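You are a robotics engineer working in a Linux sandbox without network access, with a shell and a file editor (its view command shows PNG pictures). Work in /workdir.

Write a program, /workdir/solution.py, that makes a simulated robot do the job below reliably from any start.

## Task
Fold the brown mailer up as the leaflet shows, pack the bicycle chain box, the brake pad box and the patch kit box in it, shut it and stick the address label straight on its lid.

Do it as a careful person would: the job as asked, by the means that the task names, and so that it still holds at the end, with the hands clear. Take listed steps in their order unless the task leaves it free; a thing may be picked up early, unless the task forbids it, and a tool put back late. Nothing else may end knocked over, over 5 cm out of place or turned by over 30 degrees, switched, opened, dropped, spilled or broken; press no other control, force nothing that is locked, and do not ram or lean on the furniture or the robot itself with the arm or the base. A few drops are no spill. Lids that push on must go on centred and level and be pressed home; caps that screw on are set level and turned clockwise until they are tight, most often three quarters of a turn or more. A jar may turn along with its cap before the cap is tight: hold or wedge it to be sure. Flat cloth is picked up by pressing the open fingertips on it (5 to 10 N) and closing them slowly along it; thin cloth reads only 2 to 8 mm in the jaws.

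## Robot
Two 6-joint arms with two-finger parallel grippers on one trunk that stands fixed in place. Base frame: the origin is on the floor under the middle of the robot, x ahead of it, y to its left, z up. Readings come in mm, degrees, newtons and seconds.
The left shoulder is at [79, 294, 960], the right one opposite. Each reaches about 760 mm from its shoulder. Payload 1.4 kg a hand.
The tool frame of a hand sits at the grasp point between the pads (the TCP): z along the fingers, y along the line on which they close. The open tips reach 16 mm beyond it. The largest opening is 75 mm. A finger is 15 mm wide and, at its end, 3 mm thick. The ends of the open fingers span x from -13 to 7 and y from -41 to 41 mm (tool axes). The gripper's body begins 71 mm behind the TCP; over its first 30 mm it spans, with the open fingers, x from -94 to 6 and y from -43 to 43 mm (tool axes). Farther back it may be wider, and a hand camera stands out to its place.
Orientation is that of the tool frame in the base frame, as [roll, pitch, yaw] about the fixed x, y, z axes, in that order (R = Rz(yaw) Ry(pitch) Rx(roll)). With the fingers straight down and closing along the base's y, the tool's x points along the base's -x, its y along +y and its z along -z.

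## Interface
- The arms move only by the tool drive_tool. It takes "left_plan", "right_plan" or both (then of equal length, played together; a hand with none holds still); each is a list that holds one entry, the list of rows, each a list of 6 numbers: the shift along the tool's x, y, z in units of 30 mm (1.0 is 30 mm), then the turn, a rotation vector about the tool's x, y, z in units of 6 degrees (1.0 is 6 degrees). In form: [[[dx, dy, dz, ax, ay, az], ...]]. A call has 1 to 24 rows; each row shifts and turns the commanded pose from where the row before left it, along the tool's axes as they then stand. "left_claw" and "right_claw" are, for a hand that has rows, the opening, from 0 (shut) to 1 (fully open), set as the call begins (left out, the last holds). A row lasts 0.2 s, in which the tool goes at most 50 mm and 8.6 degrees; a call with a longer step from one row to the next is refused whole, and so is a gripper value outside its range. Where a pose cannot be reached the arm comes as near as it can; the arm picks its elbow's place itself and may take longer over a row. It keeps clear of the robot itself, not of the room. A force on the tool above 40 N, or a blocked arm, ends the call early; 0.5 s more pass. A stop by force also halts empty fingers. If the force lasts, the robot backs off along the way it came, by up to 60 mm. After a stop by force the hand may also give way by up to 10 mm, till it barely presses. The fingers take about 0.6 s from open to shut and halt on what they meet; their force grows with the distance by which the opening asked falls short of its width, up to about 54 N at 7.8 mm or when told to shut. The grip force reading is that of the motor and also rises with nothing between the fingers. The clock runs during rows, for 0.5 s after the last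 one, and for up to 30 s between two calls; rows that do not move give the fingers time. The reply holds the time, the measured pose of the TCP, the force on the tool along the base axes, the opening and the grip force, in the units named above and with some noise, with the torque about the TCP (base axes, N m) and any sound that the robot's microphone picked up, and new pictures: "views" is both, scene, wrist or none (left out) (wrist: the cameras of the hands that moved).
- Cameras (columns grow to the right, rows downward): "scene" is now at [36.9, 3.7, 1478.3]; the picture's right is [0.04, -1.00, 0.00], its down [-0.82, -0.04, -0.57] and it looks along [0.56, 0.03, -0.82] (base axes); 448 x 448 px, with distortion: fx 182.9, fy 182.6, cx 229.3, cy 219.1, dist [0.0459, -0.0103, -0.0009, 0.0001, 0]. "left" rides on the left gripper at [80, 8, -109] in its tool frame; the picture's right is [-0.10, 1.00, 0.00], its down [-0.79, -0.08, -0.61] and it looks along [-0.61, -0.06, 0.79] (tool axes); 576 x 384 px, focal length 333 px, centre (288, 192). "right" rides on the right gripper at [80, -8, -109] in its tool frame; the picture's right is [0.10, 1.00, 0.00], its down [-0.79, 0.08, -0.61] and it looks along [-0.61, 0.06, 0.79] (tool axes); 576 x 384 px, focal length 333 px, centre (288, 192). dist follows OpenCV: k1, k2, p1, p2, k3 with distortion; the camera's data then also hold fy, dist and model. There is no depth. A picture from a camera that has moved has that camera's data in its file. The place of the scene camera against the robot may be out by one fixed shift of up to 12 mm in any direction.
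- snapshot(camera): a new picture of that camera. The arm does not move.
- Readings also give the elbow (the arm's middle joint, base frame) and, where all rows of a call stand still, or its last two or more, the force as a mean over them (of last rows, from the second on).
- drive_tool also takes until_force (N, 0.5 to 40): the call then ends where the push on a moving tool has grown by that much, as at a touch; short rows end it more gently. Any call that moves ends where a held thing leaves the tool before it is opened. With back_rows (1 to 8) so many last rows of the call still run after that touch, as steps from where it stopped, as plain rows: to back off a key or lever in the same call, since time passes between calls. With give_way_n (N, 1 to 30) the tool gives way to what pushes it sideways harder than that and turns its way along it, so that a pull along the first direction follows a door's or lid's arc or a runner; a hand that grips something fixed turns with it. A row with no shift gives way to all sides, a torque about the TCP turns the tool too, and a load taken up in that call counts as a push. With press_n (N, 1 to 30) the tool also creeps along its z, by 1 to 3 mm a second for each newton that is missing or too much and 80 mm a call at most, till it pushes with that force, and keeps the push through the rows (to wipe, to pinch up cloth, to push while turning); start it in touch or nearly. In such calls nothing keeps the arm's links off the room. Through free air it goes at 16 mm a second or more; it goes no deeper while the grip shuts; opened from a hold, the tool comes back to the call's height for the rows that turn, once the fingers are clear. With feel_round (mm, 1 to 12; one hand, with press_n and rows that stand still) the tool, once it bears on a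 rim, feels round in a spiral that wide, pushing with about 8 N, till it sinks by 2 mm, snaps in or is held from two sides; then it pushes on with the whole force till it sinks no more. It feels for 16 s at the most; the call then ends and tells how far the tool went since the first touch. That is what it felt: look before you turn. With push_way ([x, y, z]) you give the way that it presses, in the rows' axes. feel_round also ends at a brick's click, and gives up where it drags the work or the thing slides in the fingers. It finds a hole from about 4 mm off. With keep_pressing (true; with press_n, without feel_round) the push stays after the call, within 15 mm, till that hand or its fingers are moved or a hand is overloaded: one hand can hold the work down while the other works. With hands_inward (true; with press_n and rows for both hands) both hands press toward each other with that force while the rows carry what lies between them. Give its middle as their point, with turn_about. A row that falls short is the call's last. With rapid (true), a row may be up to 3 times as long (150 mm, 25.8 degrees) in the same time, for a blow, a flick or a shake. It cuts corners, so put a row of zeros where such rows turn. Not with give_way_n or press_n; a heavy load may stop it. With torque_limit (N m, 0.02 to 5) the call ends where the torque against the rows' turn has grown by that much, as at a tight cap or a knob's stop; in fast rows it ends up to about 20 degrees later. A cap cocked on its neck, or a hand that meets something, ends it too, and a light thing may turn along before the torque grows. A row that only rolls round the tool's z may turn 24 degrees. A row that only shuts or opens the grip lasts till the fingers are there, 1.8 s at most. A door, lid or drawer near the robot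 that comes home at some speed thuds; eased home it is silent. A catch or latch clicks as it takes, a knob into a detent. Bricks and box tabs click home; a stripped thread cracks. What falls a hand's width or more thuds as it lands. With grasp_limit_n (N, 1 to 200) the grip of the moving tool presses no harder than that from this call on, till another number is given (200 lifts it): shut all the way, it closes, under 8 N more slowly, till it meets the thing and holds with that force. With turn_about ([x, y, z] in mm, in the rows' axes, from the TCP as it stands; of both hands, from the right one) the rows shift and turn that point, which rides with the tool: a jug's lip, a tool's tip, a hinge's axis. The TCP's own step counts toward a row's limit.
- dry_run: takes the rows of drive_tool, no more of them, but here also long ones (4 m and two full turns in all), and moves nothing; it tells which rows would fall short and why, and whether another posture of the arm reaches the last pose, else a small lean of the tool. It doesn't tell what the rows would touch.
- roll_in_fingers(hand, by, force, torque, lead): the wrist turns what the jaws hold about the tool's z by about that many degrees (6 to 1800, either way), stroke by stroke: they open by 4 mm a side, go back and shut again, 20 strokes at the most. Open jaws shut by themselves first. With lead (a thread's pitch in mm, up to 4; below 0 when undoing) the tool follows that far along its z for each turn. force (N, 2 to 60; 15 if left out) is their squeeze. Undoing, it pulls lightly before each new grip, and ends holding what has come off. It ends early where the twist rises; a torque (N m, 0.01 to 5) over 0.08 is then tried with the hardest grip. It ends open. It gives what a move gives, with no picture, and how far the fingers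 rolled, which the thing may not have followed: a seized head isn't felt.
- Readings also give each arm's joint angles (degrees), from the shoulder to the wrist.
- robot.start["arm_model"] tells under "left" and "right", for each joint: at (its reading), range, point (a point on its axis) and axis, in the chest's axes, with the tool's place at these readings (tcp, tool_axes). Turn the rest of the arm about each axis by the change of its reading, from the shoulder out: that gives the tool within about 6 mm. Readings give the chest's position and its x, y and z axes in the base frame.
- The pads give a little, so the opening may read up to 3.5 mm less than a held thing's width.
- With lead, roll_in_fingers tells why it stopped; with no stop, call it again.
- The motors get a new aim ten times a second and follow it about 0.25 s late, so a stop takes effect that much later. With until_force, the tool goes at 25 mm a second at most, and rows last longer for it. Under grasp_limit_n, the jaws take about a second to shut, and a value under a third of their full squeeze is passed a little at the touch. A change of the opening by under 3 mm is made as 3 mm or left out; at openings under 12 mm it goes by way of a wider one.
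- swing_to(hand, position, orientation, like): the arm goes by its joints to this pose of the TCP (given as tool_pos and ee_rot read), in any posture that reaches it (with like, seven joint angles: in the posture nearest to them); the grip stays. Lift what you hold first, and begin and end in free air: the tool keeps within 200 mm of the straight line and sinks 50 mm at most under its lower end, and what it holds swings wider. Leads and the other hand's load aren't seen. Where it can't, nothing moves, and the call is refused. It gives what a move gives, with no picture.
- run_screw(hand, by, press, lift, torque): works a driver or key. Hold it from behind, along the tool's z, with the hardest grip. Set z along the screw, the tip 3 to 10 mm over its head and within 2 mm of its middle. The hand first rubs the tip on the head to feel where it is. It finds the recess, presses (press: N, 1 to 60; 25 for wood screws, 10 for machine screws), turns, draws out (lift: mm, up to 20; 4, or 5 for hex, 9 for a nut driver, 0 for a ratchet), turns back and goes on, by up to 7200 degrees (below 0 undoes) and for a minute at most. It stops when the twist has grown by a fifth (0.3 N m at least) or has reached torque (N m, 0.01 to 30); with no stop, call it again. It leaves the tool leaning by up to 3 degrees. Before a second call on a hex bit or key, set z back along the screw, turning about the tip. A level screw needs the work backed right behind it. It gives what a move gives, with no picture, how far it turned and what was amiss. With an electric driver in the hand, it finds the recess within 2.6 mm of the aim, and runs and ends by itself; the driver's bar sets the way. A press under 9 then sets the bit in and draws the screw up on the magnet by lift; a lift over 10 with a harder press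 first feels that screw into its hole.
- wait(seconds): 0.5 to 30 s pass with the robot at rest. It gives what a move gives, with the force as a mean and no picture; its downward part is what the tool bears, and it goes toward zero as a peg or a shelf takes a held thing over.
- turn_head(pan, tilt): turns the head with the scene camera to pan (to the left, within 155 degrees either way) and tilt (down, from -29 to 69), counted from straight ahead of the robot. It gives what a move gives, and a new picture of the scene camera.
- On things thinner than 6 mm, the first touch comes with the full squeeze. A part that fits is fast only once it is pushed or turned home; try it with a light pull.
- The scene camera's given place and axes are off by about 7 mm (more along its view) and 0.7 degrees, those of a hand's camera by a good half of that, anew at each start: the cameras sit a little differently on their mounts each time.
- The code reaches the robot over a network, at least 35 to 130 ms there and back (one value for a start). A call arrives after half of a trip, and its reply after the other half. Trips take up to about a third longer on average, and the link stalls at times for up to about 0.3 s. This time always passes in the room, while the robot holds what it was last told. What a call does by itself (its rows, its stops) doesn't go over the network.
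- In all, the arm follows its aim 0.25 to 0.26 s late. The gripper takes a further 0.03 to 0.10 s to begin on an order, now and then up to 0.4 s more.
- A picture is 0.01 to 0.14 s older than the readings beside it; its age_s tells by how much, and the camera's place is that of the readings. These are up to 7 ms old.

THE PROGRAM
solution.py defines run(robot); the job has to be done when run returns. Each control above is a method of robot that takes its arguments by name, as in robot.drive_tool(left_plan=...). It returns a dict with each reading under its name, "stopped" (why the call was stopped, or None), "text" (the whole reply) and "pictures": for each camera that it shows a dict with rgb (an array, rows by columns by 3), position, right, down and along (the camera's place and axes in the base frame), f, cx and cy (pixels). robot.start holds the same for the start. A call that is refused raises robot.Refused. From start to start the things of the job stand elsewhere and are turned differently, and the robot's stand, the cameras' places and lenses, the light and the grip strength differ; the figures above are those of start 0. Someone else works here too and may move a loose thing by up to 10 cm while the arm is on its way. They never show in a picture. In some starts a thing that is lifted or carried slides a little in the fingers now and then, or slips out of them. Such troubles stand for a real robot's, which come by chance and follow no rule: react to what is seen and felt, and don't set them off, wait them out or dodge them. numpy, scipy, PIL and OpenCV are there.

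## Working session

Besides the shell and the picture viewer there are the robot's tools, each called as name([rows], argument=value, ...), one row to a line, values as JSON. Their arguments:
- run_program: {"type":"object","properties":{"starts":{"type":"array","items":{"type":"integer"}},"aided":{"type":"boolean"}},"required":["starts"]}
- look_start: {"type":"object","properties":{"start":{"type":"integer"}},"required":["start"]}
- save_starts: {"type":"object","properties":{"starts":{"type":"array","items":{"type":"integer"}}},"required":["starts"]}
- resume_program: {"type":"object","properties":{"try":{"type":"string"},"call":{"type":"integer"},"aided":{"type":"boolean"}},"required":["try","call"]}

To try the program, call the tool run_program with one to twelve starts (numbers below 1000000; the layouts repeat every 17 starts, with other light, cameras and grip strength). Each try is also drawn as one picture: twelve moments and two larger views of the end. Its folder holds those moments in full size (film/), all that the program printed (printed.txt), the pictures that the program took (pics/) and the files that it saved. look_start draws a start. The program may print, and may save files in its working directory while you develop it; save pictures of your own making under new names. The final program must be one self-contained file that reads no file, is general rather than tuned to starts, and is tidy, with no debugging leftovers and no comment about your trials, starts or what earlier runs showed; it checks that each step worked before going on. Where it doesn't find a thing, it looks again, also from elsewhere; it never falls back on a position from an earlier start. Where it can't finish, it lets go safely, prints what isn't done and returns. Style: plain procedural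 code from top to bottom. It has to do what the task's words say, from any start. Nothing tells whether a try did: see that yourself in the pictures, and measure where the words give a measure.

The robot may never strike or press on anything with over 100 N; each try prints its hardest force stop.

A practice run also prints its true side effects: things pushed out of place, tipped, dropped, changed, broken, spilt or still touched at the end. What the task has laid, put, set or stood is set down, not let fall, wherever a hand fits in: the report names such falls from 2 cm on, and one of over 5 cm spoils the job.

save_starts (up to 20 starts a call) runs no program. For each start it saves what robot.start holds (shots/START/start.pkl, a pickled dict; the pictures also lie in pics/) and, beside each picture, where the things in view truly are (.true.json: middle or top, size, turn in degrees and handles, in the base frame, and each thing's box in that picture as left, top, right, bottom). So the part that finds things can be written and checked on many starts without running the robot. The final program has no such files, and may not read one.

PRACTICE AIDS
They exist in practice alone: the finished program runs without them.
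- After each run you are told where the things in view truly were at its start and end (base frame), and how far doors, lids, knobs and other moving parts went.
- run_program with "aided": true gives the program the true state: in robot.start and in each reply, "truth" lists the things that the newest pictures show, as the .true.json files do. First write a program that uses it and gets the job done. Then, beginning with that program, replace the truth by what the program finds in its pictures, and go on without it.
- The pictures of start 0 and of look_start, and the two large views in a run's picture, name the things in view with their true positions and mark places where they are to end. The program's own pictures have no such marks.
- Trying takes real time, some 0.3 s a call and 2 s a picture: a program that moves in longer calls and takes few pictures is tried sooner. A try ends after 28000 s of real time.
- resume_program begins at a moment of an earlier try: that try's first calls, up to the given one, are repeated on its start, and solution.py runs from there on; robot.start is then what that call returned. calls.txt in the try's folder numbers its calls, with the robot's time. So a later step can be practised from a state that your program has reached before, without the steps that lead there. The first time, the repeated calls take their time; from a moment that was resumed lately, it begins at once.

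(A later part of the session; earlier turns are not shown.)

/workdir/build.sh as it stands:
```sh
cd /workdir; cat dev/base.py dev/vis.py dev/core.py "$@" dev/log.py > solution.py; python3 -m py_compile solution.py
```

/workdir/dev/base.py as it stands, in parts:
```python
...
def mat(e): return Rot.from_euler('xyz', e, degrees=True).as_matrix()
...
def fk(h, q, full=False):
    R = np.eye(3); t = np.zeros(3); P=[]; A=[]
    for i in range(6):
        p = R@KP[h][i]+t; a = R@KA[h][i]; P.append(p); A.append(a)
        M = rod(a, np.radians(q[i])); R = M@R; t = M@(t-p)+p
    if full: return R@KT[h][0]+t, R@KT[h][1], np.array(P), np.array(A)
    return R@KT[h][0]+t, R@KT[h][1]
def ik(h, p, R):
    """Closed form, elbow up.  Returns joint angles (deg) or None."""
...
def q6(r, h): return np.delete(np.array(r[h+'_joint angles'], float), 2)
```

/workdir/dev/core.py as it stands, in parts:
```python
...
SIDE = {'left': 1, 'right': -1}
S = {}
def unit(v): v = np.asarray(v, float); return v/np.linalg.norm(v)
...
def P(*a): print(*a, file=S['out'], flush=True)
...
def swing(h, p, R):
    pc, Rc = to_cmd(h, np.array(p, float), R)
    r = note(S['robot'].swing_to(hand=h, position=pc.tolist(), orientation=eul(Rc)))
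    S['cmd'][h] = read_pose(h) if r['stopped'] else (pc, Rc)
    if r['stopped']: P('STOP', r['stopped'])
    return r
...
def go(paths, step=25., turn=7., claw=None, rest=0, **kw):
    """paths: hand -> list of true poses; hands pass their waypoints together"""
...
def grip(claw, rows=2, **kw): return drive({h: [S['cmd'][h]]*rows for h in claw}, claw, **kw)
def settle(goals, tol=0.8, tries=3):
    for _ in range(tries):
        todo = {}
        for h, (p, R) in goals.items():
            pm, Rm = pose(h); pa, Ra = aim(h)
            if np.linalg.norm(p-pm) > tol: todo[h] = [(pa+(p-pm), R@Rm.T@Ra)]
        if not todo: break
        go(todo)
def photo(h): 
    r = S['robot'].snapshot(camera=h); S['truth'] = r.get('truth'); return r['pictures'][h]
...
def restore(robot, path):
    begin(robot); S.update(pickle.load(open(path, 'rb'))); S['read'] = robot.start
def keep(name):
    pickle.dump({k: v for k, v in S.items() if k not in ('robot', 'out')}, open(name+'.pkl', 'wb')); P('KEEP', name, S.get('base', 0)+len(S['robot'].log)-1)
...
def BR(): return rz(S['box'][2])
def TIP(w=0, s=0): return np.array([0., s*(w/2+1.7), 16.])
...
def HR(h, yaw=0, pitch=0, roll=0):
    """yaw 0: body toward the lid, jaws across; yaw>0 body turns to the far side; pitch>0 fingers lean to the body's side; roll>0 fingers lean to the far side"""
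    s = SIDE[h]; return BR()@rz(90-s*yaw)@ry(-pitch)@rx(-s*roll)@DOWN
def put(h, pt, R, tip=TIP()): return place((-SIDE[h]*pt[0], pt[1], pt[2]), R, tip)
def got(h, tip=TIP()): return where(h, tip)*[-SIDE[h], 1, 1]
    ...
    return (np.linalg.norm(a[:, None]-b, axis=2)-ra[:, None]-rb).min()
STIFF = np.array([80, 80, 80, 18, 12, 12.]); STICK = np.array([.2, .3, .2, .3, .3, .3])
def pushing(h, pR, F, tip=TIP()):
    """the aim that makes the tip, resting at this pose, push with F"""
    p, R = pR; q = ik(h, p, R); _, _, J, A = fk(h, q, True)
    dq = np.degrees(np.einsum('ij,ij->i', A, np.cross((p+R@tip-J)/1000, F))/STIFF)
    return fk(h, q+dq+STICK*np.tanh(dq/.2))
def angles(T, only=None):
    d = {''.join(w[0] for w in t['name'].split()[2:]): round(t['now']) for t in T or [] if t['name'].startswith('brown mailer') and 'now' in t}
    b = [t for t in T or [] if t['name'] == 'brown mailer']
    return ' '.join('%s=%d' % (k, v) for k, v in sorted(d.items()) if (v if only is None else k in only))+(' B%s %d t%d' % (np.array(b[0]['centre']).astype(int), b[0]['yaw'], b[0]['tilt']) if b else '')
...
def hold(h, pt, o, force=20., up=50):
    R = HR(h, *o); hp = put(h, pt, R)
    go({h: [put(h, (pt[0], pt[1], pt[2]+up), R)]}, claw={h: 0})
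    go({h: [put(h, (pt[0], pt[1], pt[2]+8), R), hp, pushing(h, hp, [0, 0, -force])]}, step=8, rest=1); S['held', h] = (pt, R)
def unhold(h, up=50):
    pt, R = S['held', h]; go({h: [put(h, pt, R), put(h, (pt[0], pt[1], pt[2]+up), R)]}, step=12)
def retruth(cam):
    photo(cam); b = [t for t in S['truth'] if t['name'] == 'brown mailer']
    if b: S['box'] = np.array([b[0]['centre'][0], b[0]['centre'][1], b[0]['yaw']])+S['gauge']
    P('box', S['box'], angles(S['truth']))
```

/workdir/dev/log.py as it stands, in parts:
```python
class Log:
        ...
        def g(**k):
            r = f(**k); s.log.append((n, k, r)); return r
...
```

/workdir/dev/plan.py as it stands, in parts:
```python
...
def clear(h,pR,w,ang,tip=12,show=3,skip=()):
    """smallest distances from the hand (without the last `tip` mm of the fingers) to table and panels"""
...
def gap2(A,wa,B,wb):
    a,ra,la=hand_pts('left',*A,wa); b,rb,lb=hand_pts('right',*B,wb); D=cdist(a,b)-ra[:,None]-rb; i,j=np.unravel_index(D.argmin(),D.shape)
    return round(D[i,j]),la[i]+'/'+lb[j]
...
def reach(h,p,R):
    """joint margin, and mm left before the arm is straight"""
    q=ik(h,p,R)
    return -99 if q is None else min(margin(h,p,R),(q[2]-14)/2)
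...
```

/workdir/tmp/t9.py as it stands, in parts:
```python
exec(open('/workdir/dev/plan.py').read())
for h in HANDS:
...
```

```bash
cd /workdir && cat dev/vis.py dev/mailer.py dev/plan.py dev/log.py dev/e11.py
```

```text
from scipy.ndimage import map_coordinates
HALF = [(0,-93.5),(5,-94.8),(8.7,-98.5),(10,-103.6),(85,-103.6),(85,-101.6),(104,-100.6),(129.5,-85.6),(129.5,-56),(127,-52.5),(129.5,-50.4),(143.3,-50.4),(143.3,-46.4),(203,-43.7),
        (203,-9),(205.5,-8),(205.5,8),(203,9),(203,43.9),(143.3,46.6),(143.3,50.6),(129.5,50.6),(127,52.5),(129.5,56),(129.5,85.8),(104,100.8),(85,101.8),(80,104),(80,106.5),(90.5,109.7),(101.8,117),(113.3,131.6),
        (122.8,147),(122.8,175.8),(77,191.3),(77,198.3),(72.5,198.3),(72.5,225),(70,235),(63,243.3),(50,247.2),(0,247.2)]
OUTLINE = np.array(HALF + [(-x, y) for x, y in HALF[-2:0:-1]], float)*1.004
def samples(poly, step=5., trim=2., least=9.):
    P, N = [], []
    for a, b in zip(poly, np.roll(poly, -1, 0)):
        l = np.linalg.norm(b-a)
        if l < least: continue
        t = (b-a)/l
        for s in np.linspace(trim, l-trim, max(2, int(l/step))):
            P.append(a+s*t); N.append([t[1], -t[0]])
    return np.array(P), np.array(N)
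def cam_of(pic): return np.array([pic['right'], pic['down'], pic['along']]).T, np.array(pic['position'], float)
def project(pic, R, c, W):
    C = (W-c)@R; z = np.maximum(C[:, 2:], 1.); x = C[:, :2]/z
    if 'dist' in pic:
        k1, k2, p1, p2, k3 = pic['dist']; r2 = np.minimum((x*x).sum(1), 4); u, v = x.T; g = 1+r2*(k1+r2*(k2+r2*k3))
        x = np.c_[u*g+2*p1*u*v+p2*(r2+2*u*u), v*g+p1*(r2+2*v*v)+2*p2*u*v]
    return x*[pic['f'], pic.get('fy', pic['f'])]+[pic['cx']-.5, pic['cy']-.5]
def at(img, uv): return map_coordinates(img, [uv[..., 1], uv[..., 0]], order=1, mode='nearest')
def brownness(pic):
    a = cv2.GaussianBlur(pic['rgb'].astype(np.float32), (0, 0), 0.6)
    return (a[..., 0]-a[..., 2])/(a.sum(2)+30)
def free_mask(pic):
    dark = (cv2.GaussianBlur(pic['rgb'].max(2), (0, 0), 1) < 75).astype(np.uint8)
    dark = cv2.morphologyEx(dark, cv2.MORPH_OPEN, np.ones((5, 5)))
    return cv2.erode(1-dark, np.ones((9, 9)), borderValue=0).astype(np.float32)
def fit_flat(pic, R, c, Rm, tm):
    """camera pose from the flat outline"""
    B = brownness(pic); ok = free_mask(pic)
    lift = lambda Q: np.c_[Q, np.zeros(len(Q))]@Rm.T+tm
    P, N = samples(OUTLINE); drop = 1.6*(((((c-tm)@Rm)[:2]-P)*N).sum(1) > 0)[:, None]*Rm[:, 2]
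    W = lift(P)-drop; W2 = lift(P+N)-drop
    lo, hi = np.percentile(B[ok > 0], [20, 85]); M = np.clip((B-(lo+hi)/2)/(hi-lo)*4, -1, 1)*ok
    Wi, Wo = lift(P-4*N), lift(P+4*N)
    Ms = cv2.GaussianBlur(M, (0, 0), 2); best = None
    for roll in (-6, -3, 0, 3, 6):
        R1 = R@rz(roll); ui, uo = project(pic, R1, c, Wi), project(pic, R1, c, Wo)
        g = np.arange(-48, 49, 3.); D = np.stack(np.meshgrid(g, g), -1).reshape(-1, 1, 2)
        f = lambda u: map_coordinates(Ms, [u[..., 1], u[..., 0]], order=0, cval=0)
        sc = (f(ui+D)-f(uo+D)).sum(1); k = sc.argmax()
        if best is None or sc[k] > best[0]: best = sc[k], R1@Rot.from_rotvec([D[k, 0, 1]/pic['f'], -D[k, 0, 0]/pic['f'], 0]).as_matrix()
    R = best[1]
    for rng in (16, 10, 6, 4, 3):
        u = project(pic, R, c, W); t = project(pic, R, c, lift(P+N[:, ::-1]*[-1, 1])-drop)-u; n = np.c_[t[:, 1], -t[:, 0]]; n /= np.linalg.norm(n, axis=1)[:, None]+1e-9
        n *= np.sign((n*(project(pic, R, c, W2)-u)).sum(1))[:, None]
        s = np.arange(-rng-2, rng+2.1, 0.5); uv = u[:, None]+n[:, None]*s[None, :, None]
        v = at(B, uv); good = at(ok, uv) > .99
        d = (v[:, :-6]-v[:, 6:])*(good[:, :-6] & good[:, 6:]); ss = s[3:-3]; k = np.clip(d.argmax(1), 2, len(ss)-3); i = np.arange(len(k))
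        w = np.stack([np.maximum(d[i, k+j]-.6*d[i, k], 0) for j in range(-2, 3)], 1); off = ss[k]+(w@np.arange(-1, 1.1, .5))/(w.sum(1)+1e-9)
        m = (d[i, k] > .35*(hi-lo)) & good[i, k] & good[i, k+6]
        if m.sum() < 20: return None
        tgt = u+n*off[:, None]
        res = lambda x: ((project(pic, R@Rot.from_rotvec(x[:3]).as_matrix(), c+x[3:], W[m])-tgt[m])*n[m]).sum(1)
        sol = least_squares(lambda x: np.r_[res(x), x[:3]*5, x[3:]/60], np.zeros(6), loss='cauchy', f_scale=rng/5, x_scale=[.003]*3+[1]*3)
        R = R@Rot.from_rotvec(sol.x[:3]).as_matrix(); c = c+sol.x[3:]; e = res(sol.x)
    J = sol.jac; cov = np.linalg.inv(J.T@J)*1.0
    return R, c, e, P[m], N[m], tgt[m], n[m], cov
MOUNT = {'left': (np.array([80, 8, -110.]), Rot.from_matrix([[-0.0978, -0.7869, -0.6092], [0.9952, -0.0771, -0.0601], [0.0004, -0.6122, 0.7907]]).as_matrix()),
         'right': (np.array([80, -8, -110.]), Rot.from_matrix([[0.0971, -0.7869, -0.6094], [0.9953, 0.0771, 0.0591], [0.0005, -0.6123, 0.7907]]).as_matrix())}
def tip_points(width): return np.array([[7.3, s*(width/2+2.2), 10.] for s in (-1, 1)])
def find_tips(pic, h, width):
    g = pic['rgb'].astype(np.float32).mean(2); out = []
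    guess = project(pic, MOUNT[h][1], MOUNT[h][0], tip_points(width))
    for s, (u0, v0) in zip((-1, 1), guess):
        u0, v0 = int(u0), int(v0); w = cv2.resize(g[v0-30:v0+50, u0-45:u0+45], None, fx=4, fy=4, interpolation=cv2.INTER_LINEAR)
        bg, fg = np.median(w[:60]), np.percentile(w[240:], 10)
        if bg < fg+60: return None
        dark = cv2.morphologyEx((w < (bg+fg)/2).astype(np.uint8), cv2.MORPH_OPEN, np.ones((9, 9)))
        n, lab = cv2.connectedComponents(dark); k = np.bincount(lab[-1][lab[-1] > 0], minlength=2).argmax()
        m = lab == k; top = np.nonzero(m.sum(1) >= 10)[0]
        if k == 0 or top[0] < 20 or top[0] > 230: return None
        row = np.nonzero(m[top[0]+12])[0]
        if not 20 < len(row) < 55: return None
        u = row[0]-.5 if s < 0 else row[-1]+.5
        out.append([u0-45+(u+.5)/4-.5, v0-30+(top[0]+12)/4-.5])
    return np.array(out)
def mirror(poly): return [(-x, y) for x, y in poly[::-1]]
def both(poly): return poly+mirror(poly)
PANELS = {'base': (None, None, None, both([(88.4, -49.2), (88.4, 49.2)])),
          'fw': ('base', (0, -49.2), (-1, 0), both([(0.1, -93.8), (5, -95.2), (8.7, -99), (10, -104), (85, -104), (85, -49.2)])),
          'bw': ('base', (0, 49.2), (1, 0), both([(85, 49.2), (85, 104)])),
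          'l': ('bw', (0, 104), (1, 0), both([(80, 104), (77, 107), (77, 199)])),
          'tf': ('l', (0, 199), (1, 0), both([(72.8, 199), (72.8, 226), (70.3, 236), (63.3, 244.3), (50, 248.2)]))}
for k, s in (('r', 1), ('l', -1)):
    for name, parent, x, poly in [('fe', 'fw', 85, [(85, -102), (104.4, -101.2), (130, -86), (130, -56.2), (127.5, -52.7), (85, -52.7)]),
                                  ('be', 'bw', 85, [(85, 52.7), (127.5, 52.7), (130, 56.2), (130, 86), (104.4, 101.2), (85, 102)]),
                                  ('lw', 'l', 77, [(77, 107), (80.3, 107), (90.9, 110.1), (102.2, 117.5), (113.8, 132.1), (123.3, 147.6), (123.3, 176.5), (77, 192)]),
                                  ('ow', 'base', 88.4, [(88.4, -50.7), (143.6, -50.7), (143.6, 50.7), (88.4, 50.7)]),
                                  ('wt', k+'ow', 143.6, [(143.6, -46.7), (150.3, -46.5), (150.3, 46.5), (143.6, 46.7)]),
                                  ('iw', k+'wt', 150.3, [(150.3, -46.5), (203.8, -44), (203.8, 44), (150.3, 46.5)])]:
        PANELS[k+name] = (parent, (s*x, 0), (0, -s), poly if s > 0 else mirror(poly))
def frames(ang):
    """panel -> (R, t) that take flat coordinates (z from the card's middle) to the mailer's frame"""
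    F = {'base': (np.eye(3), np.array([0, 0, 1.5]))}
    for name, (parent, pt, axis, poly) in PANELS.items():
        if parent:
            R = rod([axis[0], axis[1], 0], np.radians(ang.get(name, 0))); c = np.array([pt[0], pt[1], 0.]); Rp, tp = F[parent]
            F[name] = (Rp@R, Rp@(c-R@c)+tp)
    return F
import sys
for f in ('base','vis','core','mailer'): exec(open(f'/workdir/dev/{f}.py').read())
S['box']=np.array([430.,0,-90]); S['cal']={h:np.zeros(15) for h in HANDS}; S['out']=sys.stdout
def _finger():
    out=[]
    for z in np.r_[np.arange(16,-42,-3.),-42,-52,-62]:
        x0=np.interp(-z,[-16,0,20,33,42],[-6,-19,-47,-70,-95]); t=np.interp(-z,[-16,42,62],[3,22,25])
        for x in np.linspace(x0,7,max(3,int((7-x0)/5))): out+=[(x,0,z),(x,t,z)]
        for y in np.linspace(0,t,4)[1:-1]: out+=[(x0,y,z),(7,y,z)]
    return np.array(out)
FING=_finger()
BODY=np.array([(x,y,z) for x in np.linspace(-95,8,11) for y in np.linspace(-43,43,9) for z in (-62,-76,-90) if z==-62 or abs(y)==43 or x in(-95,8)])
def hand_pts(h,p,R,w):
    """points, radii, labels in the world"""
    L=[FING*[1,s,1]+[0,s*w/2,0] for s in(-1,1)]+[BODY,np.array([(-44,0,z) for z in range(-100,-200,-15)]),np.array([(86,8*SIDE[h],-118)])]
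    pts=[p+a@R.T for a in L]; rad=[0,0,0,29,17]; lab=['f-','f+','body','cyl','cam']
    q=ik(h,p,R)
    if q is not None:
        _,_,J,A=fk(h,q,True); d=unit(np.cross(J[4]-J[3],A[3])); d=d*np.sign(d@(J[3]-J[2])) if 0 else -A[4]*(1 if h=='left' else -1)*-1
        d=A[4]*np.sign(A[4]@np.cross(J[4]-J[3],A[3]))
        t=np.linspace(0,1,8)[:,None]
        pts+=[J[4]+d*np.array([[45],[60],[78]]),J[3]+(J[4]-J[3])*t[:4],J[2]+(J[3]-J[2])*t,J[1]+(J[2]-J[1])*t]; rad+=[36,38,38,45]; lab+=['m5','m4','fore','upper']
    return np.vstack(pts),np.repeat(rad,[len(a) for a in pts]).astype(float),np.repeat(lab,[len(a) for a in pts])
def poly_dist(P,poly):
    poly=np.array(poly,float); a=poly; b=np.roll(poly,-1,0); e=b-a; d=P[:,None,:2]-a
    t=np.clip((d*e).sum(2)/((e*e).sum(1)+1e-9),0,1); dist=np.linalg.norm(d-t[...,None]*e,axis=2).min(1)
    ins=((((a[:,1]>P[:,None,1])!=(b[:,1]>P[:,None,1]))&(P[:,None,0]<a[:,0]+e[:,0]*d[...,1]/(e[:,1]+1e-12))).sum(1)%2)==1
    return np.hypot(np.where(ins,0,dist),P[:,2])
def clear(h,pR,w,ang,tip=12,show=3,skip=()):
    """smallest distances from the hand (without the last `tip` mm of the fingers) to table and panels"""
    pts,rad,lab=hand_pts(h,*pR,w); loc=(pts-pR[0])@pR[1]; m=loc[:,2]<=16-tip
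    Rm,tm=box_frame(); Q=((pts-tm)@Rm+[0,0,CARD])[m]; rad,lab=rad[m],lab[m]; out=[]
    d=Q[:,2]-rad; out.append((d.min(),'table',lab[d.argmin()]))
    for n,(R,t) in frames(ang).items():
        if n in skip: continue
        d=poly_dist((Q-t)@R,PANELS[n][3])-1.5-rad; out.append((d.min(),n,lab[d.argmin()]))
    out.sort(); return out if show is None else ' '.join('%s/%s %.0f'%(b,c,a) for a,b,c in out[:show])
from scipy.spatial.distance import cdist
def gap2(A,wa,B,wb):
    a,ra,la=hand_pts('left',*A,wa); b,rb,lb=hand_pts('right',*B,wb); D=cdist(a,b)-ra[:,None]-rb; i,j=np.unravel_index(D.argmin(),D.shape)
    return round(D[i,j]),la[i]+'/'+lb[j]
import itertools
BOXES=[np.array([425.,20,-90]),np.array([425.,70,-90])]
def reach(h,p,R):
    """joint margin, and mm left before the arm is straight"""
    q=ik(h,p,R)
    return -99 if q is None else min(margin(h,p,R),(q[2]-14)/2)
def on(panel,ang,pt,side=0):
    """mailer coordinates of a flat point of a panel; side +1 = inner (upper) face"""
    R,t=frames(ang)[panel]; return R@np.array([pt[0],pt[1],side*1.5])+t
def search(h,items,w=0,tip=None,yaws=range(-75,151,15),pitches=range(-30,61,10),rolls=range(-45,61,15),others=(),n=5,cap=12,trim=12,skip=()):
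    """items: (point in mirrored coords, angles); others: functions giving (pose,width) of the other hand"""
    tip=TIP() if tip is None else tip; out=[]
    for o in itertools.product(yaws,pitches,rolls):
        m=99
        for b in BOXES:
            S['box']=b; R=HR(h,*o); m=min([m]+[reach(h,*put(h,pt,R,tip)) for pt,a in items])
        if m<4: continue
        c=99;g=99; S['box']=BOXES[0]; R=HR(h,*o)
        for pt,a in items:
            r=clear(h,put(h,pt,R,tip),w,a,trim,None,skip)[0]
            if r[0]<c: c,cw=r[0],r[1]+'/'+r[2]
            if c<-1: break
        if c<-1: continue
        for b in BOXES:
            S['box']=b; R=HR(h,*o)
            for f in others:
                for pt,a in items[::max(1,len(items)-1)]:
                    A=(put(h,pt,R,tip),w); B=f(); g=min(g,gap2(*A,*B)[0] if h=='left' else gap2(*B,*A)[0])
        out.append((min(c,cap)+min(m,15)/5+min(g-10,30)/4*(1 if g>10 else 4),o,round(m),round(c,1),cw,g))
    out.sort(reverse=True); S['box']=BOXES[0]
    for r in out[:n]: print('  ',r[1:])
class Log:
    """Development only: records every call and its reply."""
    def __init__(s, robot):
        s.r = robot; s.log = [('start', {}, robot.start)]; s.start = robot.start; s.Refused = robot.Refused
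    def __getattr__(s, n):
        f = getattr(s.r, n)
        def g(**k):
            r = f(**k); s.log.append((n, k, r)); return r
        return g
    def save(s):
        pickle.dump(s.log, open('log.pkl', 'wb'))
def run(robot):
    L = Log(robot)
    try: main(L)
    except Exception:
        import traceback; print(traceback.format_exc()[-900:])
    finally: L.save()
def main(robot):
    restore(robot,'/workdir/tmp/cal2.pkl'); S['gauge']=S['box']-[465,-18,-94]
    swing('right',*put('right',(15,75,60),HR('right',0,0,40))); hold('right',(15,75,3),(0,0,40),22)
    P(got('right'),S['read']['right_wrist_force'])
    h='left'; t=TIP(75,-1); X=68
    def st(n): photo(h); P(n,got(h,t),np.array(S['read']['left_wrist_force']),angles(S['truth']))
    R=HR(h,90,0,-5)
    swing(h,*put(h,(X,-110,50),R,t))
    go({h:[put(h,(X,-108,30),R,t)]},claw={h:75}); d=put(h,(X,-107,0),R,t)
    go({h:[put(h,(X,-107,6),R,t),pushing(h,d,[0,0,-1.5],t)]},step=8,rest=2)
    def arc(a,r): return put(h,(X,49.2-r*np.cos(np.radians(a)),r*np.sin(np.radians(a))),R,t)
    def ps(a,N,T): c,s=np.cos(np.radians(a)),np.sin(np.radians(a)); return pushing(h,arc(a,155),BR()@[.2*N,N*c+T*s,-N*s+T*c],t)
    go({h:[ps(0,7,-1.5)]},step=5,rest=2); st('in')
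    go({h:[ps(0,7,0),ps(8,7,1.5)]},step=3,rest=2); st('8')
    go({h:[ps(16,7,1.5),ps(24,7,1.5)]},step=3,rest=2); st('24')
    go({h:[ps(32,7,1.5),ps(40,7,1.5)]},step=3,rest=2); st('40')
    go({h:[ps(50,7,1.5)]},step=3,rest=2); st('50')
    go({h:[arc(47,170)]},step=10); st('out')
    unhold('right'); st('free'); go({'right':[put('right',(150,60,110),HR('right',0,0,40))]})
    go({h:[arc(50,140)]+[arc(a,140) for a in (40,30,20,10,3)]},step=6); st('down')
    go({h:[put(h,(X,-100,70),R,t)]}); retruth(h); keep('tipped')
    hold('right',(30,10,3),(0,0,45),28); retruth(h)
    go({h:[put(h,(X,-108,30),R,t)]}); d=put(h,(X,-107,0),R,t)
    go({h:[put(h,(X,-107,6),R,t),pushing(h,d,[0,0,-1.5],t)]},step=8,rest=2)
    def arc(a,r): return put(h,(X,-49.2-r*np.cos(np.radians(a)),r*np.sin(np.radians(a))),R,t)
    def ps(a,N,T): c,s=np.cos(np.radians(a)),np.sin(np.radians(a)); return pushing(h,arc(a,56.5),BR()@[.2*N,N*c+T*s,-N*s+T*c],t)
    go({h:[ps(0,12,-1.5)]},step=5,rest=2); st('in')
    go({h:[ps(0,12,0),ps(15,12,4)]},step=3,rest=2); st('15')
    go({h:[ps(30,12,4)]},step=3,rest=2); st('30')
    go({h:[ps(45,12,4)]},step=3,rest=2); st('45')
    go({h:[arc(40,68)]},step=15); st('out')
    keep('front')
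```

View /workdir/start0/pics/000_scene.png

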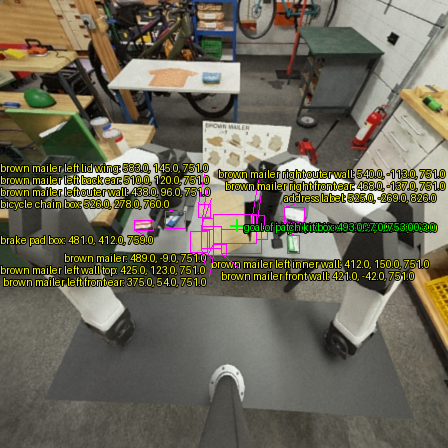

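```bash
cd /workdir && ls start0 start0/pics shots | head -60; python3 -c "
import json
d=json.load(open('shots/2/pics/000_scene.true.json'))
for t in (d if isinstance(d,list) else d.get('things',d)): print(t)
" | cut -c1-260 | head -40; cat runs/016_start2/out.txt
```

```text
shots:
0
1
10
11
12
13
14
15
16
2
3
4
5
6
7
8
9

start0:
pics

start0/pics:
000_left.json
000_left.png
000_right.json
000_right.png
000_scene.json
000_scene.png
{'name': 'brown mailer', 'centre': [465.0, -18.0, 751.0], 'size': [176.0, 98.0, 3.0], 'yaw': -94.0, 'tilt': 0, 'foot_top_z': [750.0, 753.0], 'box': [194, 220, 237, 243]}
{'name': 'bicycle chain box', 'centre': [426.0, 272.0, 760.0], 'size': [95.0, 45.0, 20.0], 'yaw': 103.0, 'tilt': 0, 'foot_top_z': [750.0, 770.0], 'box': [130, 240, 157, 257]}
{'name': 'brown mailer inside', 'top': [469.0, -19.0, 753.0], 'size': [132.0, 71.0], 'yaw': -94.0}
{'name': 'patch kit box', 'centre': [453.0, -437.0, 760.0], 'size': [75.0, 38.0, 20.0], 'yaw': 0.0, 'tilt': 0, 'foot_top_z': [750.0, 770.0], 'box': [304, 213, 320, 230]}
{'name': 'address label', 'centre': [599.0, -314.0, 826.0], 'size': [85.0, 60.0, 0.0], 'yaw': -80.0, 'tilt': 0, 'foot_top_z': [825.0, 826.0]}
{'name': 'brown mailer right front ear', 'centre': [382.0, -118.0, 751.0], 'handles': [[385.0, -135.0, 751.0]], 'moves': 'turns', 'axis': [-1.0, 0.08, 0.0], 'pivot': [382.0, -97.0, 751.0], 'now': -0.0, 'shut_open': [90.0, 0.0], 'box': [236, 241, 248, 252]}
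{'name': 'brown mailer right inner wall', 'centre': [452.0, -195.0, 751.0], 'handles': [[450.0, -214.0, 751.0]], 'moves': 'turns', 'axis': [-1.0, 0.08, 0.0], 'pivot': [454.0, -168.0, 751.0], 'now': -0.0, 'shut_open': [90.0, 0.0], 'box': [249, 220, 264, 239]}
{'name': 'brown mailer right wall top', 'centre': [454.0, -165.0, 751.0], 'moves': 'turns', 'axis': [-1.0, 0.08, 0.0], 'pivot': [454.0, -161.0, 751.0], 'now': -0.0, 'shut_open': [90.0, 0.0], 'box': [248, 220, 252, 239]}
{'name': 'brown mailer left front ear', 'centre': [398.0, 93.0, 751.0], 'handles': [[403.0, 109.0, 751.0]], 'moves': 'turns', 'axis': [1.0, -0.08, 0.0], 'pivot': [395.0, 72.0, 751.0], 'now': -0.0, 'shut_open': [90.0, 0.0], 'box': [184, 243, 195, 255]}
{'name': 'brown mailer right outer wall', 'centre': [456.0, -134.0, 751.0], 'moves': 'turns', 'axis': [-1.0, 0.08, 0.0], 'pivot': [459.0, -106.0, 751.0], 'now': -0.0, 'shut_open': [90.0, 0.0], 'box': [236, 219, 251, 241]}
{'name': 'brown mailer front wall', 'centre': [389.0, -13.0, 751.0], 'moves': 'turns', 'axis': [0.08, 1.0, 0.0], 'pivot': [416.0, -15.0, 751.0], 'now': 0.0, 'shut_open': [90.0, 0.0], 'box': [195, 240, 238, 255]}
{'name': 'brown mailer left outer wall', 'centre': [474.0, 97.0, 751.0], 'moves': 'turns', 'axis': [1.0, -0.08, 0.0], 'pivot': [472.0, 70.0, 751.0], 'now': -0.0, 'shut_open': [90.0, 0.0], 'box': [181, 222, 195, 244]}
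{'name': 'brown mailer left wall top', 'centre': [476.0, 128.0, 751.0], 'moves': 'turns', 'axis': [1.0, -0.08, 0.0], 'pivot': [476.0, 125.0, 751.0], 'now': -0.0, 'shut_open': [90.0, 0.0]}
{'name': 'brown mailer left inner wall', 'centre': [478.0, 158.0, 751.0], 'handles': [[480.0, 177.0, 751.0]], 'moves': 'turns', 'axis': [1.0, -0.08, 0.0], 'pivot': [476.0, 131.0, 751.0], 'now': -0.0, 'shut_open': [90.0, 0.0], 'box': [166, 224, 181, 243]}
{'name': 'brown mailer right back ear', 'centre': [532.0, -130.0, 751.0], 'handles': [[527.0, -145.0, 751.0]], 'moves': 'turns', 'axis': [-1.0, 0.08, 0.0], 'pivot': [536.0, -109.0, 751.0], 'now': 0.0, 'shut_open': [90.0, 0.0], 'box': [234, 210, 244, 220]}
{'name': 'brown mailer left back ear', 'centre': [548.0, 82.0, 751.0], 'handles': [[545.0, 98.0, 751.0]], 'moves': 'turns', 'axis': [1.0, -0.08, 0.0], 'pivot': [549.0, 61.0, 751.0], 'now': 0.0, 'shut_open': [90.0, 0.0], 'box': [189, 213, 197, 222]}
[19.2 73.7 -6.6] [2.9, -1.1, 20.0]
in [  67.3 -103.9    4.6] [-6.8  2.2 -0.2] bw=1 B[465 -18 753] -94 t1
8 [  67.9 -101.8   24.4] [-4.9  0.6 -0.4] bw=8 fw=3 low=1 row=1 B[466 -18 758] -94 t8
24 [ 68.6 -91.2  60.3] [-4.2 -0.2 -0.6] bw=20 fw=6 low=2 row=2 B[469 -18 769] -95 t20
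40 [ 60.8 -39.7  97.5] [-1.3  0.7 -0.3] bw=4 low=1 row=1 B[465 -18 755] -95 t4
50 [ 61.6 -23.1 111.9] [-2.1  1.  -0.8] bw=4 low=1 row=1 B[465 -18 755] -95 t4
out [ 67.3 -65.6 121. ] [ 1.5 -1.2  0.2] bw=4 low=1 row=1 B[465 -18 755] -95 t4
free [ 67.4 -65.6 120.9] [ 2.1 -0.8 -0.1] bw=4 low=1 row=1 B[465 -18 754] -95 t3
down [ 68.4 -88.3   9.7] [-2.4  0.9  1.2] bw=4 low=1 row=1 B[465 -18 754] -95 t3
box [452.4 -22.6 -95.7] low=1 row=1 B[465 -18 754] -95 t3
KEEP tipped 54
box [452.4 -22.6 -95.7] bw=5 low=1 row=1 B[465 -18 751] -95 t0
in [ 49.6 -37.   18.9] [ 0.1  0.6 -0.5] bw=5 low=1 row=1 B[465 -18 751] -95 t0
15 [ 49.8 -29.7  38.5] [ 0.2 -0.9 -1.1] bw=5 low=1 row=1 B[465 -18 751] -95 t0
30 [ 51.4 -28.6  46.9] [-0.1  0.1 -0.5] bw=5 low=1 row=1 B[465 -18 751] -95 t0
45 [ 53.3 -29.5  45.9] [-1.   0.2 -0.2] bw=5 low=1 row=1 B[465 -18 751] -95 t0
out [ 68.2 -99.6  41.4] [ 4.  -2.4 -1. ] bw=5 low=1 row=1 B[465 -18 751] -95 t0
KEEP front 70
```

```bash
cd /workdir && cat > tmp/stiff.py <<'E'
import sys,glob
exec(open('/workdir/dev/base.py').read())
D=[]
for run in sys.argv[1:]:
    L=pickle.load(open(f'/workdir/runs/{run}/log.pkl','rb')); cmd={}
    for n,k,r in L:
        if n=='swing_to': cmd[k['hand']]=(np.array(k['position']),mat(k['orientation']))
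        if n=='drive_tool':
            for h in('left','right'):
                if h+'_plan' in k and h in cmd:
                    p,R=cmd[h]
                    for row in k[h+'_plan'][0]:
                        p=p+R@np.array(row[:3])*30; R=R@Rot.from_rotvec(np.radians(np.array(row[3:])*6)).as_matrix()
                    cmd[h]=(p,R)
                    if r['stopped'] or 'short' in r['text']: cmd.pop(h); continue
                    qc=ik(h,p,R); q=q6(r,h); pr,Rr=np.array(r[h+'_tool_pos']),mat(r[h+'_ee_rot']); qr=ik(h,pr,Rr)
                    if qc is None or qr is None: continue
                    _,_,J,A=fk(h,q,True); F=np.array(r[h+'_wrist_force']); T=np.array(r[h+'_ft_torque'])
                    tau=-np.einsum('ij,ij->i',A,np.cross((pr-J)/1000,F)+T)
                    D.append(np.r_[np.radians(qc-qr),tau,h=='left'])
                    if run==sys.argv[-1]: print(h[0],np.round(qc-qr,1),np.round(tau,2).tolist(),F)
D=np.array(D)
for j in range(6):
    for s in (0,1):
        d=D[D[:,12]==s]
        a=np.linalg.lstsq(np.c_[d[:,j],np.ones(len(d))],d[:,6+j],rcond=None)[0]; print(j,s,'k %.1f c %.2f rms %.3f'%(*a,np.std(d[:,6+j]-a[0]*d[:,j]-a[1])),len(d))
E
python3 tmp/stiff.py 012_start2 013_start2 014_start2 015_start2 016_start2; python3 -c "import mujoco" 
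```

```text
r [ 0.1  0.3  0.4 -0.1 -0.3 -0.1] [0.48, 0.26, 0.22, 0.09, -0.07, -0.02] [ 0.6 -0.6  0.4]
r [ 0.2  7.3  4.   1.8 12.3 -2.6] [1.28, 10.5, 5.87, 0.98, 1.89, -0.63] [ 2.9 -1.1 20. ]
l [-0.2  0.2  0.3 -0.2  0.  -0.2] [-0.42, 0.6, 1.3, 0.83, 0.15, 0.05] [ 2.2 -3.1  0.2]
l [-0.3  0.9  0.1 -0.3 -0.2 -0.1] [-0.03, 1.5, 0.82, -0.05, -0.07, -0.02] [ 0.1 -0.3  3.9]
l [-0.9 -0.7 -0.9 -6.8  2.9 -1.2] [-0.94, -1.33, -2.5, -1.62, 0.51, -0.36] [-6.8  2.2 -0.2]
l [-0.9 -1.3 -1.3 -6.2  3.1 -1.2] [-1.04, -0.87, -1.57, -1.02, 0.57, -0.24] [-4.9  0.6 -0.4]
l [-1.  -0.6 -2.2 -4.9  2.5 -1.2] [-1.14, -0.73, -1.22, -0.82, 0.57, -0.2] [-4.2 -0.2 -0.6]
l [-0.2  0.9 -1.4  1.   0.3 -0.3] [-0.04, -0.25, -0.47, -0.34, 0.02, -0.08] [-1.3  0.7 -0.3]
l [-0.2  0.6 -0.6  0.7 -0.2 -0.4] [-0.17, -0.55, -0.79, -0.57, 0.12, -0.07] [-2.1  1.  -0.8]
l [-0.1 -0.7  0.4  0.1 -0.2  0.1] [-0.09, 0.26, 0.59, 0.51, -0.01, 0.09] [ 1.5 -1.2  0.2]
r [ 0.1 -0.3 -1.   0.8  0.1  0.2] [0.79, 0.38, 1.22, 1.05, -0.33, 0.01] [ 5.2  1.1 -0.8]
r [-0.  -0.5  0.3  0.2 -0.4 -0.3] [0.63, 0.37, 1.55, 1.31, -0.11, -0.01] [ 6.5  0.3 -0.4]
l [ 0.2 -0.   0.2 -0.  -0.   0.2] [0.15, 0.18, -0.13, -0.23, -0.07, 0.03] [-0.4  0.8  0.8]
l [ 0.2  0.4 -0.   0.1 -0.   0.3] [-0.3, 0.05, -0.62, -0.6, 0.04, -0.08] [-2.4  0.9  1.2]
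l [ 0.2 -0.5 -0.3  0.5 -0.   0.3] [-0.07, -0.87, -0.8, -0.28, 0.13, -0.04] [-1.   0.6 -1.8]
r [ 0.2  0.1 -0.7 -0.2 -0.   0.2] [0.34, -0.13, -0.43, -0.27, -0.05, 0.04] [-1.1 -1.5  0.2]
r [ 0.2  7.7  3.6  3.1 15.3 -3.4] [-0.26, 10.66, 5.66, 0.96, 3.04, -0.9] [ 0.6  1.  24.4]
r [ 0.2  8.1  4.   2.6 16.2 -3.5] [1.08, 11.03, 5.65, 0.86, 2.87, -0.8] [ 0.7 -2.3 25.6]
l [0.2 0.2 0.1 0.2 0.1 0.2] [0.4, 0.24, 0.16, 0.01, -0.17, 0.01] [0.7 0.6 0.6]
l [-0.   1.2  0.2 -0.4 -0.3  0.1] [0.1, 1.18, 0.45, -0.25, -0.07, -0.0] [-0.2  0.4  3.5]
l [-0.3 -0.4 -0.4  0.2 -0.1 -0.1] [0.24, -0.3, -0.27, -0.12, -0.04, 0.02] [ 0.1  0.6 -0.5]
l [-0.2 -0.5 -0.5  0.6  0.1  0.1] [-0.28, -0.38, -0.04, 0.13, 0.18, -0.05] [ 0.2 -0.9 -1.1]
l [-0.2 -0.  -0.3  0.4 -0.1 -0. ] [0.01, -0.23, -0.17, -0.04, 0.01, -0.01] [-0.1  0.1 -0.5]
l [-0.3  0.4 -0.5  0.7 -0.4  0.1] [-0.17, -0.21, -0.34, -0.21, 0.07, -0.06] [-1.   0.2 -0.2]
l [ 0.1 -0.5  0.3  0.2 -0.2  0.1] [0.16, 0.22, 1.29, 1.05, -0.07, 0.2] [ 4.  -2.4 -1. ]
0 0 k 56.2 c 0.13 rms 0.392 24
0 1 k 56.1 c -0.05 rms 0.278 52
1 0 k 76.1 c 0.21 rms 0.576 24
1 1 k 34.4 c -0.03 rms 0.541 52
2 0 k 73.8 c 0.16 rms 0.694 24
2 1 k 53.2 c 0.03 rms 0.614 52
3 0 k 12.0 c 0.13 rms 0.475 24
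3 1 k 9.8 c -0.07 rms 0.420 52
4 0 k 10.7 c -0.03 rms 0.142 24
4 1 k 10.3 c 0.04 rms 0.097 52
5 0 k 13.4 c 0.01 rms 0.056 24
5 1 k 9.4 c -0.00 rms 0.063 52
```

```bash
cd /workdir && sed -i 's/STIFF = np.array(\[80, 80, 80, 18, 12, 12.\])/STIFF = np.array([80, 80, 80, 10.5, 10.5, 10.5])/' dev/core.py && cat >> dev/core.py <<'E'
def MIR(h): return np.diag([-SIDE[h], 1., 1])
def hand(h, z, x):
    """orientation from the fingers' direction and the camera's side, in the hand's mirrored mailer frame"""
    z = unit(BR()@MIR(h)@np.array(z, float)); x = BR()@MIR(h)@np.array(x, float); x = unit(x-z*(x@z))
    return np.array([x, np.cross(z, x), z]).T
def vec(h, v): return BR()@MIR(h)@np.array(v, float)
def finger(h, R, w, side): return TIP(w, np.sign(R[:, 1]@vec(h, side)))
def force(h): return MIR(h)@BR().T@-np.array(S['read'][h+'_wrist_force'])
def C(a): return math.cos(math.radians(a))
def Sn(a): return math.sin(math.radians(a))
E
cat > tmp/t.py <<'E'
exec(open('/workdir/dev/plan.py').read())
for box in ([430.,20,-90],[465.,-18,-94]):
  S['box']=np.array(box)
  print(box)
  for hu,ho in ((15,(0,0,40)),(-10,(0,0,45)),(-25,(0,0,50)),(-25,(-30,0,50)),(-10,(30,0,50)),(-10,(90,-45,0)),(-30,(90,-50,0)),(-30,(70,-50,0))):
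    H=put('right',(hu,80,3),HR('right',*ho)); s='%s %s m%d %s |'%(hu,ho,reach('right',*H),clear('right',H,0,{},show=1))
    for u in (30,45,60):
        R=hand('left',(0,Sn(5),-C(5)),(1,0,0)); t=finger('left',R,75,(0,-1,0)); g=[]
        for a in (0,20,40):
            A=put('left',(u,49.2-153*C(a),153*Sn(a)),R,t); c=pushing('left',A,vec('left',(0,8*C(a),-8*Sn(a))),t)
            g+=[gap2(A,75,H,0),gap2(c,75,H,0)]
        s+=' u%d %s'%(u,min(g))
    print(s)
  for lam in (0,15,30):
    for u in (30,55):
      o=[]
      for ph in (30,45,60,90,105):
        d=np.array([0,-C(ph),Sn(ph)]); R=hand('left',-(C(lam)*d+Sn(lam)*np.array([1,0,0])),(1,0,0))
        pt=np.array([u,-72,44]) if ph<50 else np.array([u,-49.2,1.5])+d*25
        A=put('left',pt,R); w=A[0]-166.3*R[:,2]-44*R[:,0]; o.append('%d:m%d w%s'%(ph,reach('left',*A),w[:2].astype(int)))
      print(lam,u,*o)
E
python3 tmp/t.py
```

```text
[430.0, 20, -90]
15 (0, 0, 40) m19 bw/f- 6 | u30 (18, 'body/cam') u45 (32, 'body/cam') u60 (38, 'f+/body')
-10 (0, 0, 45) m19 bw/f- 5 | u30 (8, 'f+/cam') u45 (19, 'f+/cam') u60 (32, 'f+/cam')
-25 (0, 0, 50) m20 bw/f- 2 | u30 (1, 'f+/cam') u45 (16, 'f+/cam') u60 (27, 'f+/cam')
-25 (-30, 0, 50) m40 bw/f- 2 | u30 (-15, 'body/cam') u45 (-13, 'body/cam') u60 (-15, 'body/cam')
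-10 (30, 0, 50) m-99 bw/f- 2 | u30 (44, 'f+/cam') u45 (53, 'f+/f+') u60 (55, 'f+/body')
-10 (90, -45, 0) m-99 table/f- -23 | u30 (17, 'f+/cam') u45 (15, 'f+/cam') u60 (6, 'f+/body')
-30 (90, -50, 0) m-99 table/f- -32 | u30 (38, 'f+/cam') u45 (27, 'f+/cam') u60 (19, 'f+/cam')
-30 (70, -50, 0) m-99 table/f- -32 | u30 (44, 'f+/cam') u45 (37, 'f+/cam') u60 (32, 'f+/cam')
0 30 30:m36 w[200   5] 45:m48 w[229   5] 60:m51 w[277   5] 90:m35 w[380   6] 105:m15 w[434   6]
0 55 30:m36 w[200  30] 45:m42 w[229  30] 60:m53 w[277  31] 90:m38 w[380  31] 105:m18 w[434  31]
15 30 30:m27 w[195  54] 45:m33 w[225  54] 60:m44 w[274  54] 90:m42 w[380  54] 105:m30 w[435  54]
15 55 30:m22 w[195  79] 45:m28 w[225  79] 60:m39 w[274  79] 90:m44 w[380  79] 105:m31 w[435  79]
30 30 30:m10 w[202 103] 45:m22 w[230 103] 60:m33 w[278 103] 90:m48 w[380 103] 105:m38 w[433 103]
30 55 30:m5 w[202 128] 45:m18 w[230 128] 60:m29 w[278 128] 90:m49 w[380 128] 105:m39 w[433 128]
[465.0, -18, -94]
15 (0, 0, 40) m14 bw/f- 6 | u30 (22, 'body/cam') u45 (36, 'body/cam') u60 (36, 'f+/body')
-10 (0, 0, 45) m14 bw/f- 5 | u30 (9, 'f+/cam') u45 (23, 'f+/cam') u60 (36, 'f+/cam')
-25 (0, 0, 50) m16 bw/f- 2 | u30 (1, 'f+/cam') u45 (16, 'f+/cam') u60 (31, 'f+/cam')
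-25 (-30, 0, 50) m38 bw/f- 2 | u30 (-15, 'body/cam') u45 (-13, 'body/cam') u60 (-15, 'body/cam')
-10 (30, 0, 50) m-99 bw/f- 2 | u30 (48, 'f+/cam') u45 (53, 'f+/body') u60 (54, 'f+/body')
-10 (90, -45, 0) m-99 table/f- -23 | u30 (15, 'f+/cam') u45 (14, 'f+/cam') u60 (2, 'f+/body')
-30 (90, -50, 0) m-99 table/f- -32 | u30 (35, 'f+/cam') u45 (24, 'f+/cam') u60 (17, 'f+/cam')
-30 (70, -50, 0) m-99 table/f- -32 | u30 (42, 'f+/cam') u45 (35, 'f+/cam') u60 (30, 'f+/cam')
0 30 30:m41 w[234 -15] 45:m51 w[263 -17] 60:m45 w[311 -21] 90:m24 w[414 -28] 105:m-99 w[468 -32]
0 55 30:m42 w[236   9] 45:m52 w[265   6] 60:m48 w[313   3] 90:m28 w[416  -3] 105:m-1 w[470  -7]
15 30 30:m36 w[233  32] 45:m43 w[263  30] 60:m52 w[312  27] 90:m33 w[418  20] 105:m16 w[473  16]
15 55 30:m31 w[235  57] 45:m38 w[265  55] 60:m51 w[314  52] 90:m35 w[420  44] 105:m18 w[474  41]
30 30 30:m18 w[243  80] 45:m33 w[272  78] 60:m45 w[319  75] 90:m39 w[421  68] 105:m26 w[474  64]
30 55 30:m14 w[245 105] 45:m29 w[273 103] 60:m42 w[321 100] 90:m41 w[423  93] 105:m28 w[476  89]
```

```bash
cd /workdir && cat > dev/e12.py <<'E'
def main(robot):
    restore(robot,'/workdir/tmp/cal2.pkl'); S['gauge']=S['box']-[465,-18,-94]
    swing('right',*put('right',(-10,80,60),HR('right',0,0,45))); hold('right',(-10,80,3),(0,0,45),24)
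    h='left'; X=45; R=hand(h,(0,Sn(5),-C(5)),(1,0,0)); t=finger(h,R,75,(0,-1,0))
    def st(n,pic=True):
        if pic: photo(h)
        P(n,got(h,t),force(h),angles(S['truth']) if pic else '')
    swing(h,*put(h,(X,-112,50),R,t))
    go({h:[put(h,(X,-112,30),R,t)]},claw={h:75})
    go({h:[put(h,(X,-112,6),R,t),pushing(h,put(h,(X,-112,0),R,t),[0,0,-2],t)]},step=8,rest=1); st('down',0)
    def arc(a,r): return put(h,(X,49.2-r*C(a),r*Sn(a)),R,t)
    def ps(a,r,N,T): return pushing(h,arc(a,r),vec(h,[-.15*N,N*C(a)+T*Sn(a),-N*Sn(a)+T*C(a)]),t)
    def rad(): g=got(h,t); return np.hypot(g[1]-49.2,g[2])
    go({h:[ps(0,155,1,-2),ps(0,155,5,-2)]},step=6,rest=1); st('in',0)
    go({h:[ps(0,rad(),8,-2)]},step=6,rest=1); st('in')
    for a in (6,14,22,30,38):
        go({h:[ps(a,rad(),8,1.5 if a>6 else .7)]},step=5); st(a)
    go({h:[arc(36,rad()+20)]},step=25); st('out'); keep('tipped')
    b=[x for x in S['truth'] if x['name'].endswith('back wall')][0]['now']
    def fw(ph,lam=15):
        d=np.array([0,-C(ph),Sn(ph)]); return hand(h,-(C(lam)*d+Sn(lam)*np.array([1,0,0])),(1,0,0)),d
    R,d=fw(48); t=TIP(); pt=np.array([35,49.2-125*C(b),1.5+125*Sn(b)])
    go({h:[put(h,pt+d*70,R)]},claw={h:50}); go({h:[put(h,pt+d*30,R),put(h,pt,R)]},step=12); settle({h:put(h,pt,R)}); st('at')
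    grip({h:0},5); st('shut'); P(S['read']['left_width'])
    unhold('right',70); go({'right':[put('right',(170,40,130),HR('right',0,0,20))]})
    def fp(ph,dn=3): R,d=fw(ph); return pushing(h,put(h,np.array([35,-49.2,1.5])+d*26.6,R),[0,0,-dn])
    go({h:[fp(55,0),fp(60)]},step=8,turn=5); st('60')
    go({h:[fp(a) for a in (70,80,90,100,105)]},step=8,turn=5,rest=1); st('105')
    go({h:[fp(90,0)]},turn=5); grip({h:30},3); R,d=fw(90); go({h:[put(h,(35,-49.2,90),R)]}); st('free'); retruth(h); keep('front')
E
sh build.sh dev/e12.py
```

```text
(no output)
```

resume_program(try="009_start2", call=28, aided=true)

```text
start 2: the program ran to its end; ended at 80 s after 41 calls; force stops 1, the hardest at 48 N; side effects: none; picture: runs/017_start2/film.png
truly, at the start (base frame, mm): brown mailer middle [465.0, -18.0, 751.0], turned -94.0 degrees; bicycle chain box middle [426.0, 272.0, 760.0], turned 103.0 degrees; brown mailer inside top [469.0, -19.0, 753.0], turned -94.0 degrees; patch kit box middle [453.0, -437.0, 760.0], turned 0.0 degrees; address label middle [599.0, -314.0, 826.0], turned -80.0 degrees; brown mailer right front ear middle [382.0, -118.0, 751.0], turned to -0.0 degrees (shut 90.0, open 0.0); brown mailer right inner wall middle [452.0, -195.0, 751.0], turned to -0.0 degrees (shut 90.0, open 0.0); brown mailer right wall top middle [454.0, -165.0, 751.0], turned to -0.0 degrees (shut 90.0, open 0.0); brown mailer left front ear middle [398.0, 93.0, 751.0], turned to -0.0 degrees (shut 90.0, open 0.0); brown mailer right outer wall middle [456.0, -134.0, 751.0], turned to -0.0 degrees (shut 90.0, open 0.0); brown mailer front wall middle [389.0, -13.0, 751.0], turned to 0.0 degrees (shut 90.0, open 0.0); brown mailer left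 outer wall middle [474.0, 97.0, 751.0], turned to -0.0 degrees (shut 90.0, open 0.0); brown mailer left wall top middle [476.0, 128.0, 751.0], turned to -0.0 degrees (shut 90.0, open 0.0); brown mailer left inner wall middle [478.0, 158.0, 751.0], turned to -0.0 degrees (shut 90.0, open 0.0); brown mailer right back ear middle [532.0, -130.0, 751.0], turned to 0.0 degrees (shut 90.0, open 0.0); brown mailer left back ear middle [548.0, 82.0, 751.0], turned to 0.0 degrees (shut 90.0, open 0.0)
truly, at the end (base frame, mm): brown mailer middle [495.0, -21.0, 761.0], turned -94.0 degrees; bicycle chain box middle [426.0, 272.0, 760.0], turned 103.0 degrees; brown mailer inside top [499.0, -22.0, 762.0], turned -94.0 degrees; brake pad box middle [596.0, 279.0, 759.0], turned 172.0 degrees; patch kit box middle [453.0, -437.0, 760.0], turned 0.0 degrees; address label middle [599.0, -314.0, 826.0], turned -80.0 degrees; brown mailer front wall middle [426.0, -16.0, 787.0], turned to 26.1 degrees (shut 90.0, open 0.0); brown mailer left front ear middle [434.0, 89.0, 786.0], turned to -0.0 degrees (shut 90.0, open 0.0); brown mailer left outer wall middle [504.0, 94.0, 761.0], turned to 0.2 degrees (shut 90.0, open 0.0); brown mailer left wall top middle [506.0, 125.0, 761.0], turned to -0.0 degrees (shut 90.0, open 0.0); brown mailer right front ear middle [419.0, -122.0, 786.0], turned to -0.0 degrees (shut 90.0, open 0.0); brown mailer left inner wall middle [508.0, 155.0, 761.0], turned to -0.0 degrees (shut 90.0, open 0.0); brown mailer back wall middle [571.0, -27.0, 752.0], turned to 10.7 degrees (shut 90.0, open 0.0); brown mailer left back ear middle [577.0, 79.0, 752.0], turned to 0.1 degrees (shut 90.0, open 0.0); brown mailer right outer wall middle [487.0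, -137.0, 761.0], turned to 0.4 degrees (shut 90.0, open 0.0); brown mailer right inner wall middle [483.0, -198.0, 762.0], turned to -0.0 degrees (shut 90.0, open 0.0)
truly, parts that move: brown mailer right front ear turns from 90 (shut) to 0 (open) degrees: -0 at the start, -0 to -0 on the way, -0 at the end; brown mailer right inner wall turns from 90 (shut) to 0 (open) degrees: -0 at the start, -0 to -0 on the way, -0 at the end; brown mailer right wall top turns from 90 (shut) to 0 (open) degrees: -0 at the start, -0 to -0 on the way, -0 at the end; brown mailer left front ear turns from 90 (shut) to 0 (open) degrees: -0 at the start, -0 to -0 on the way, -0 at the end; brown mailer right outer wall turns from 90 (shut) to 0 (open) degrees: -0 at the start, -0 to 2.4 on the way, 0.4 at the end; brown mailer front wall turns from 90 (shut) to 0 (open) degrees: 0 at the start, 0 to 56.3 on the way, 26.1 at the end; brown mailer left outer wall turns from 90 (shut) to 0 (open) degrees: -0 at the start, -0 to 2.3 on the way, 0.2 at the end; brown mailer left wall top turns from 90 (shut) to 0 (open) degrees: -0 at the start, -0 to -0 on the way, -0 at the end
```

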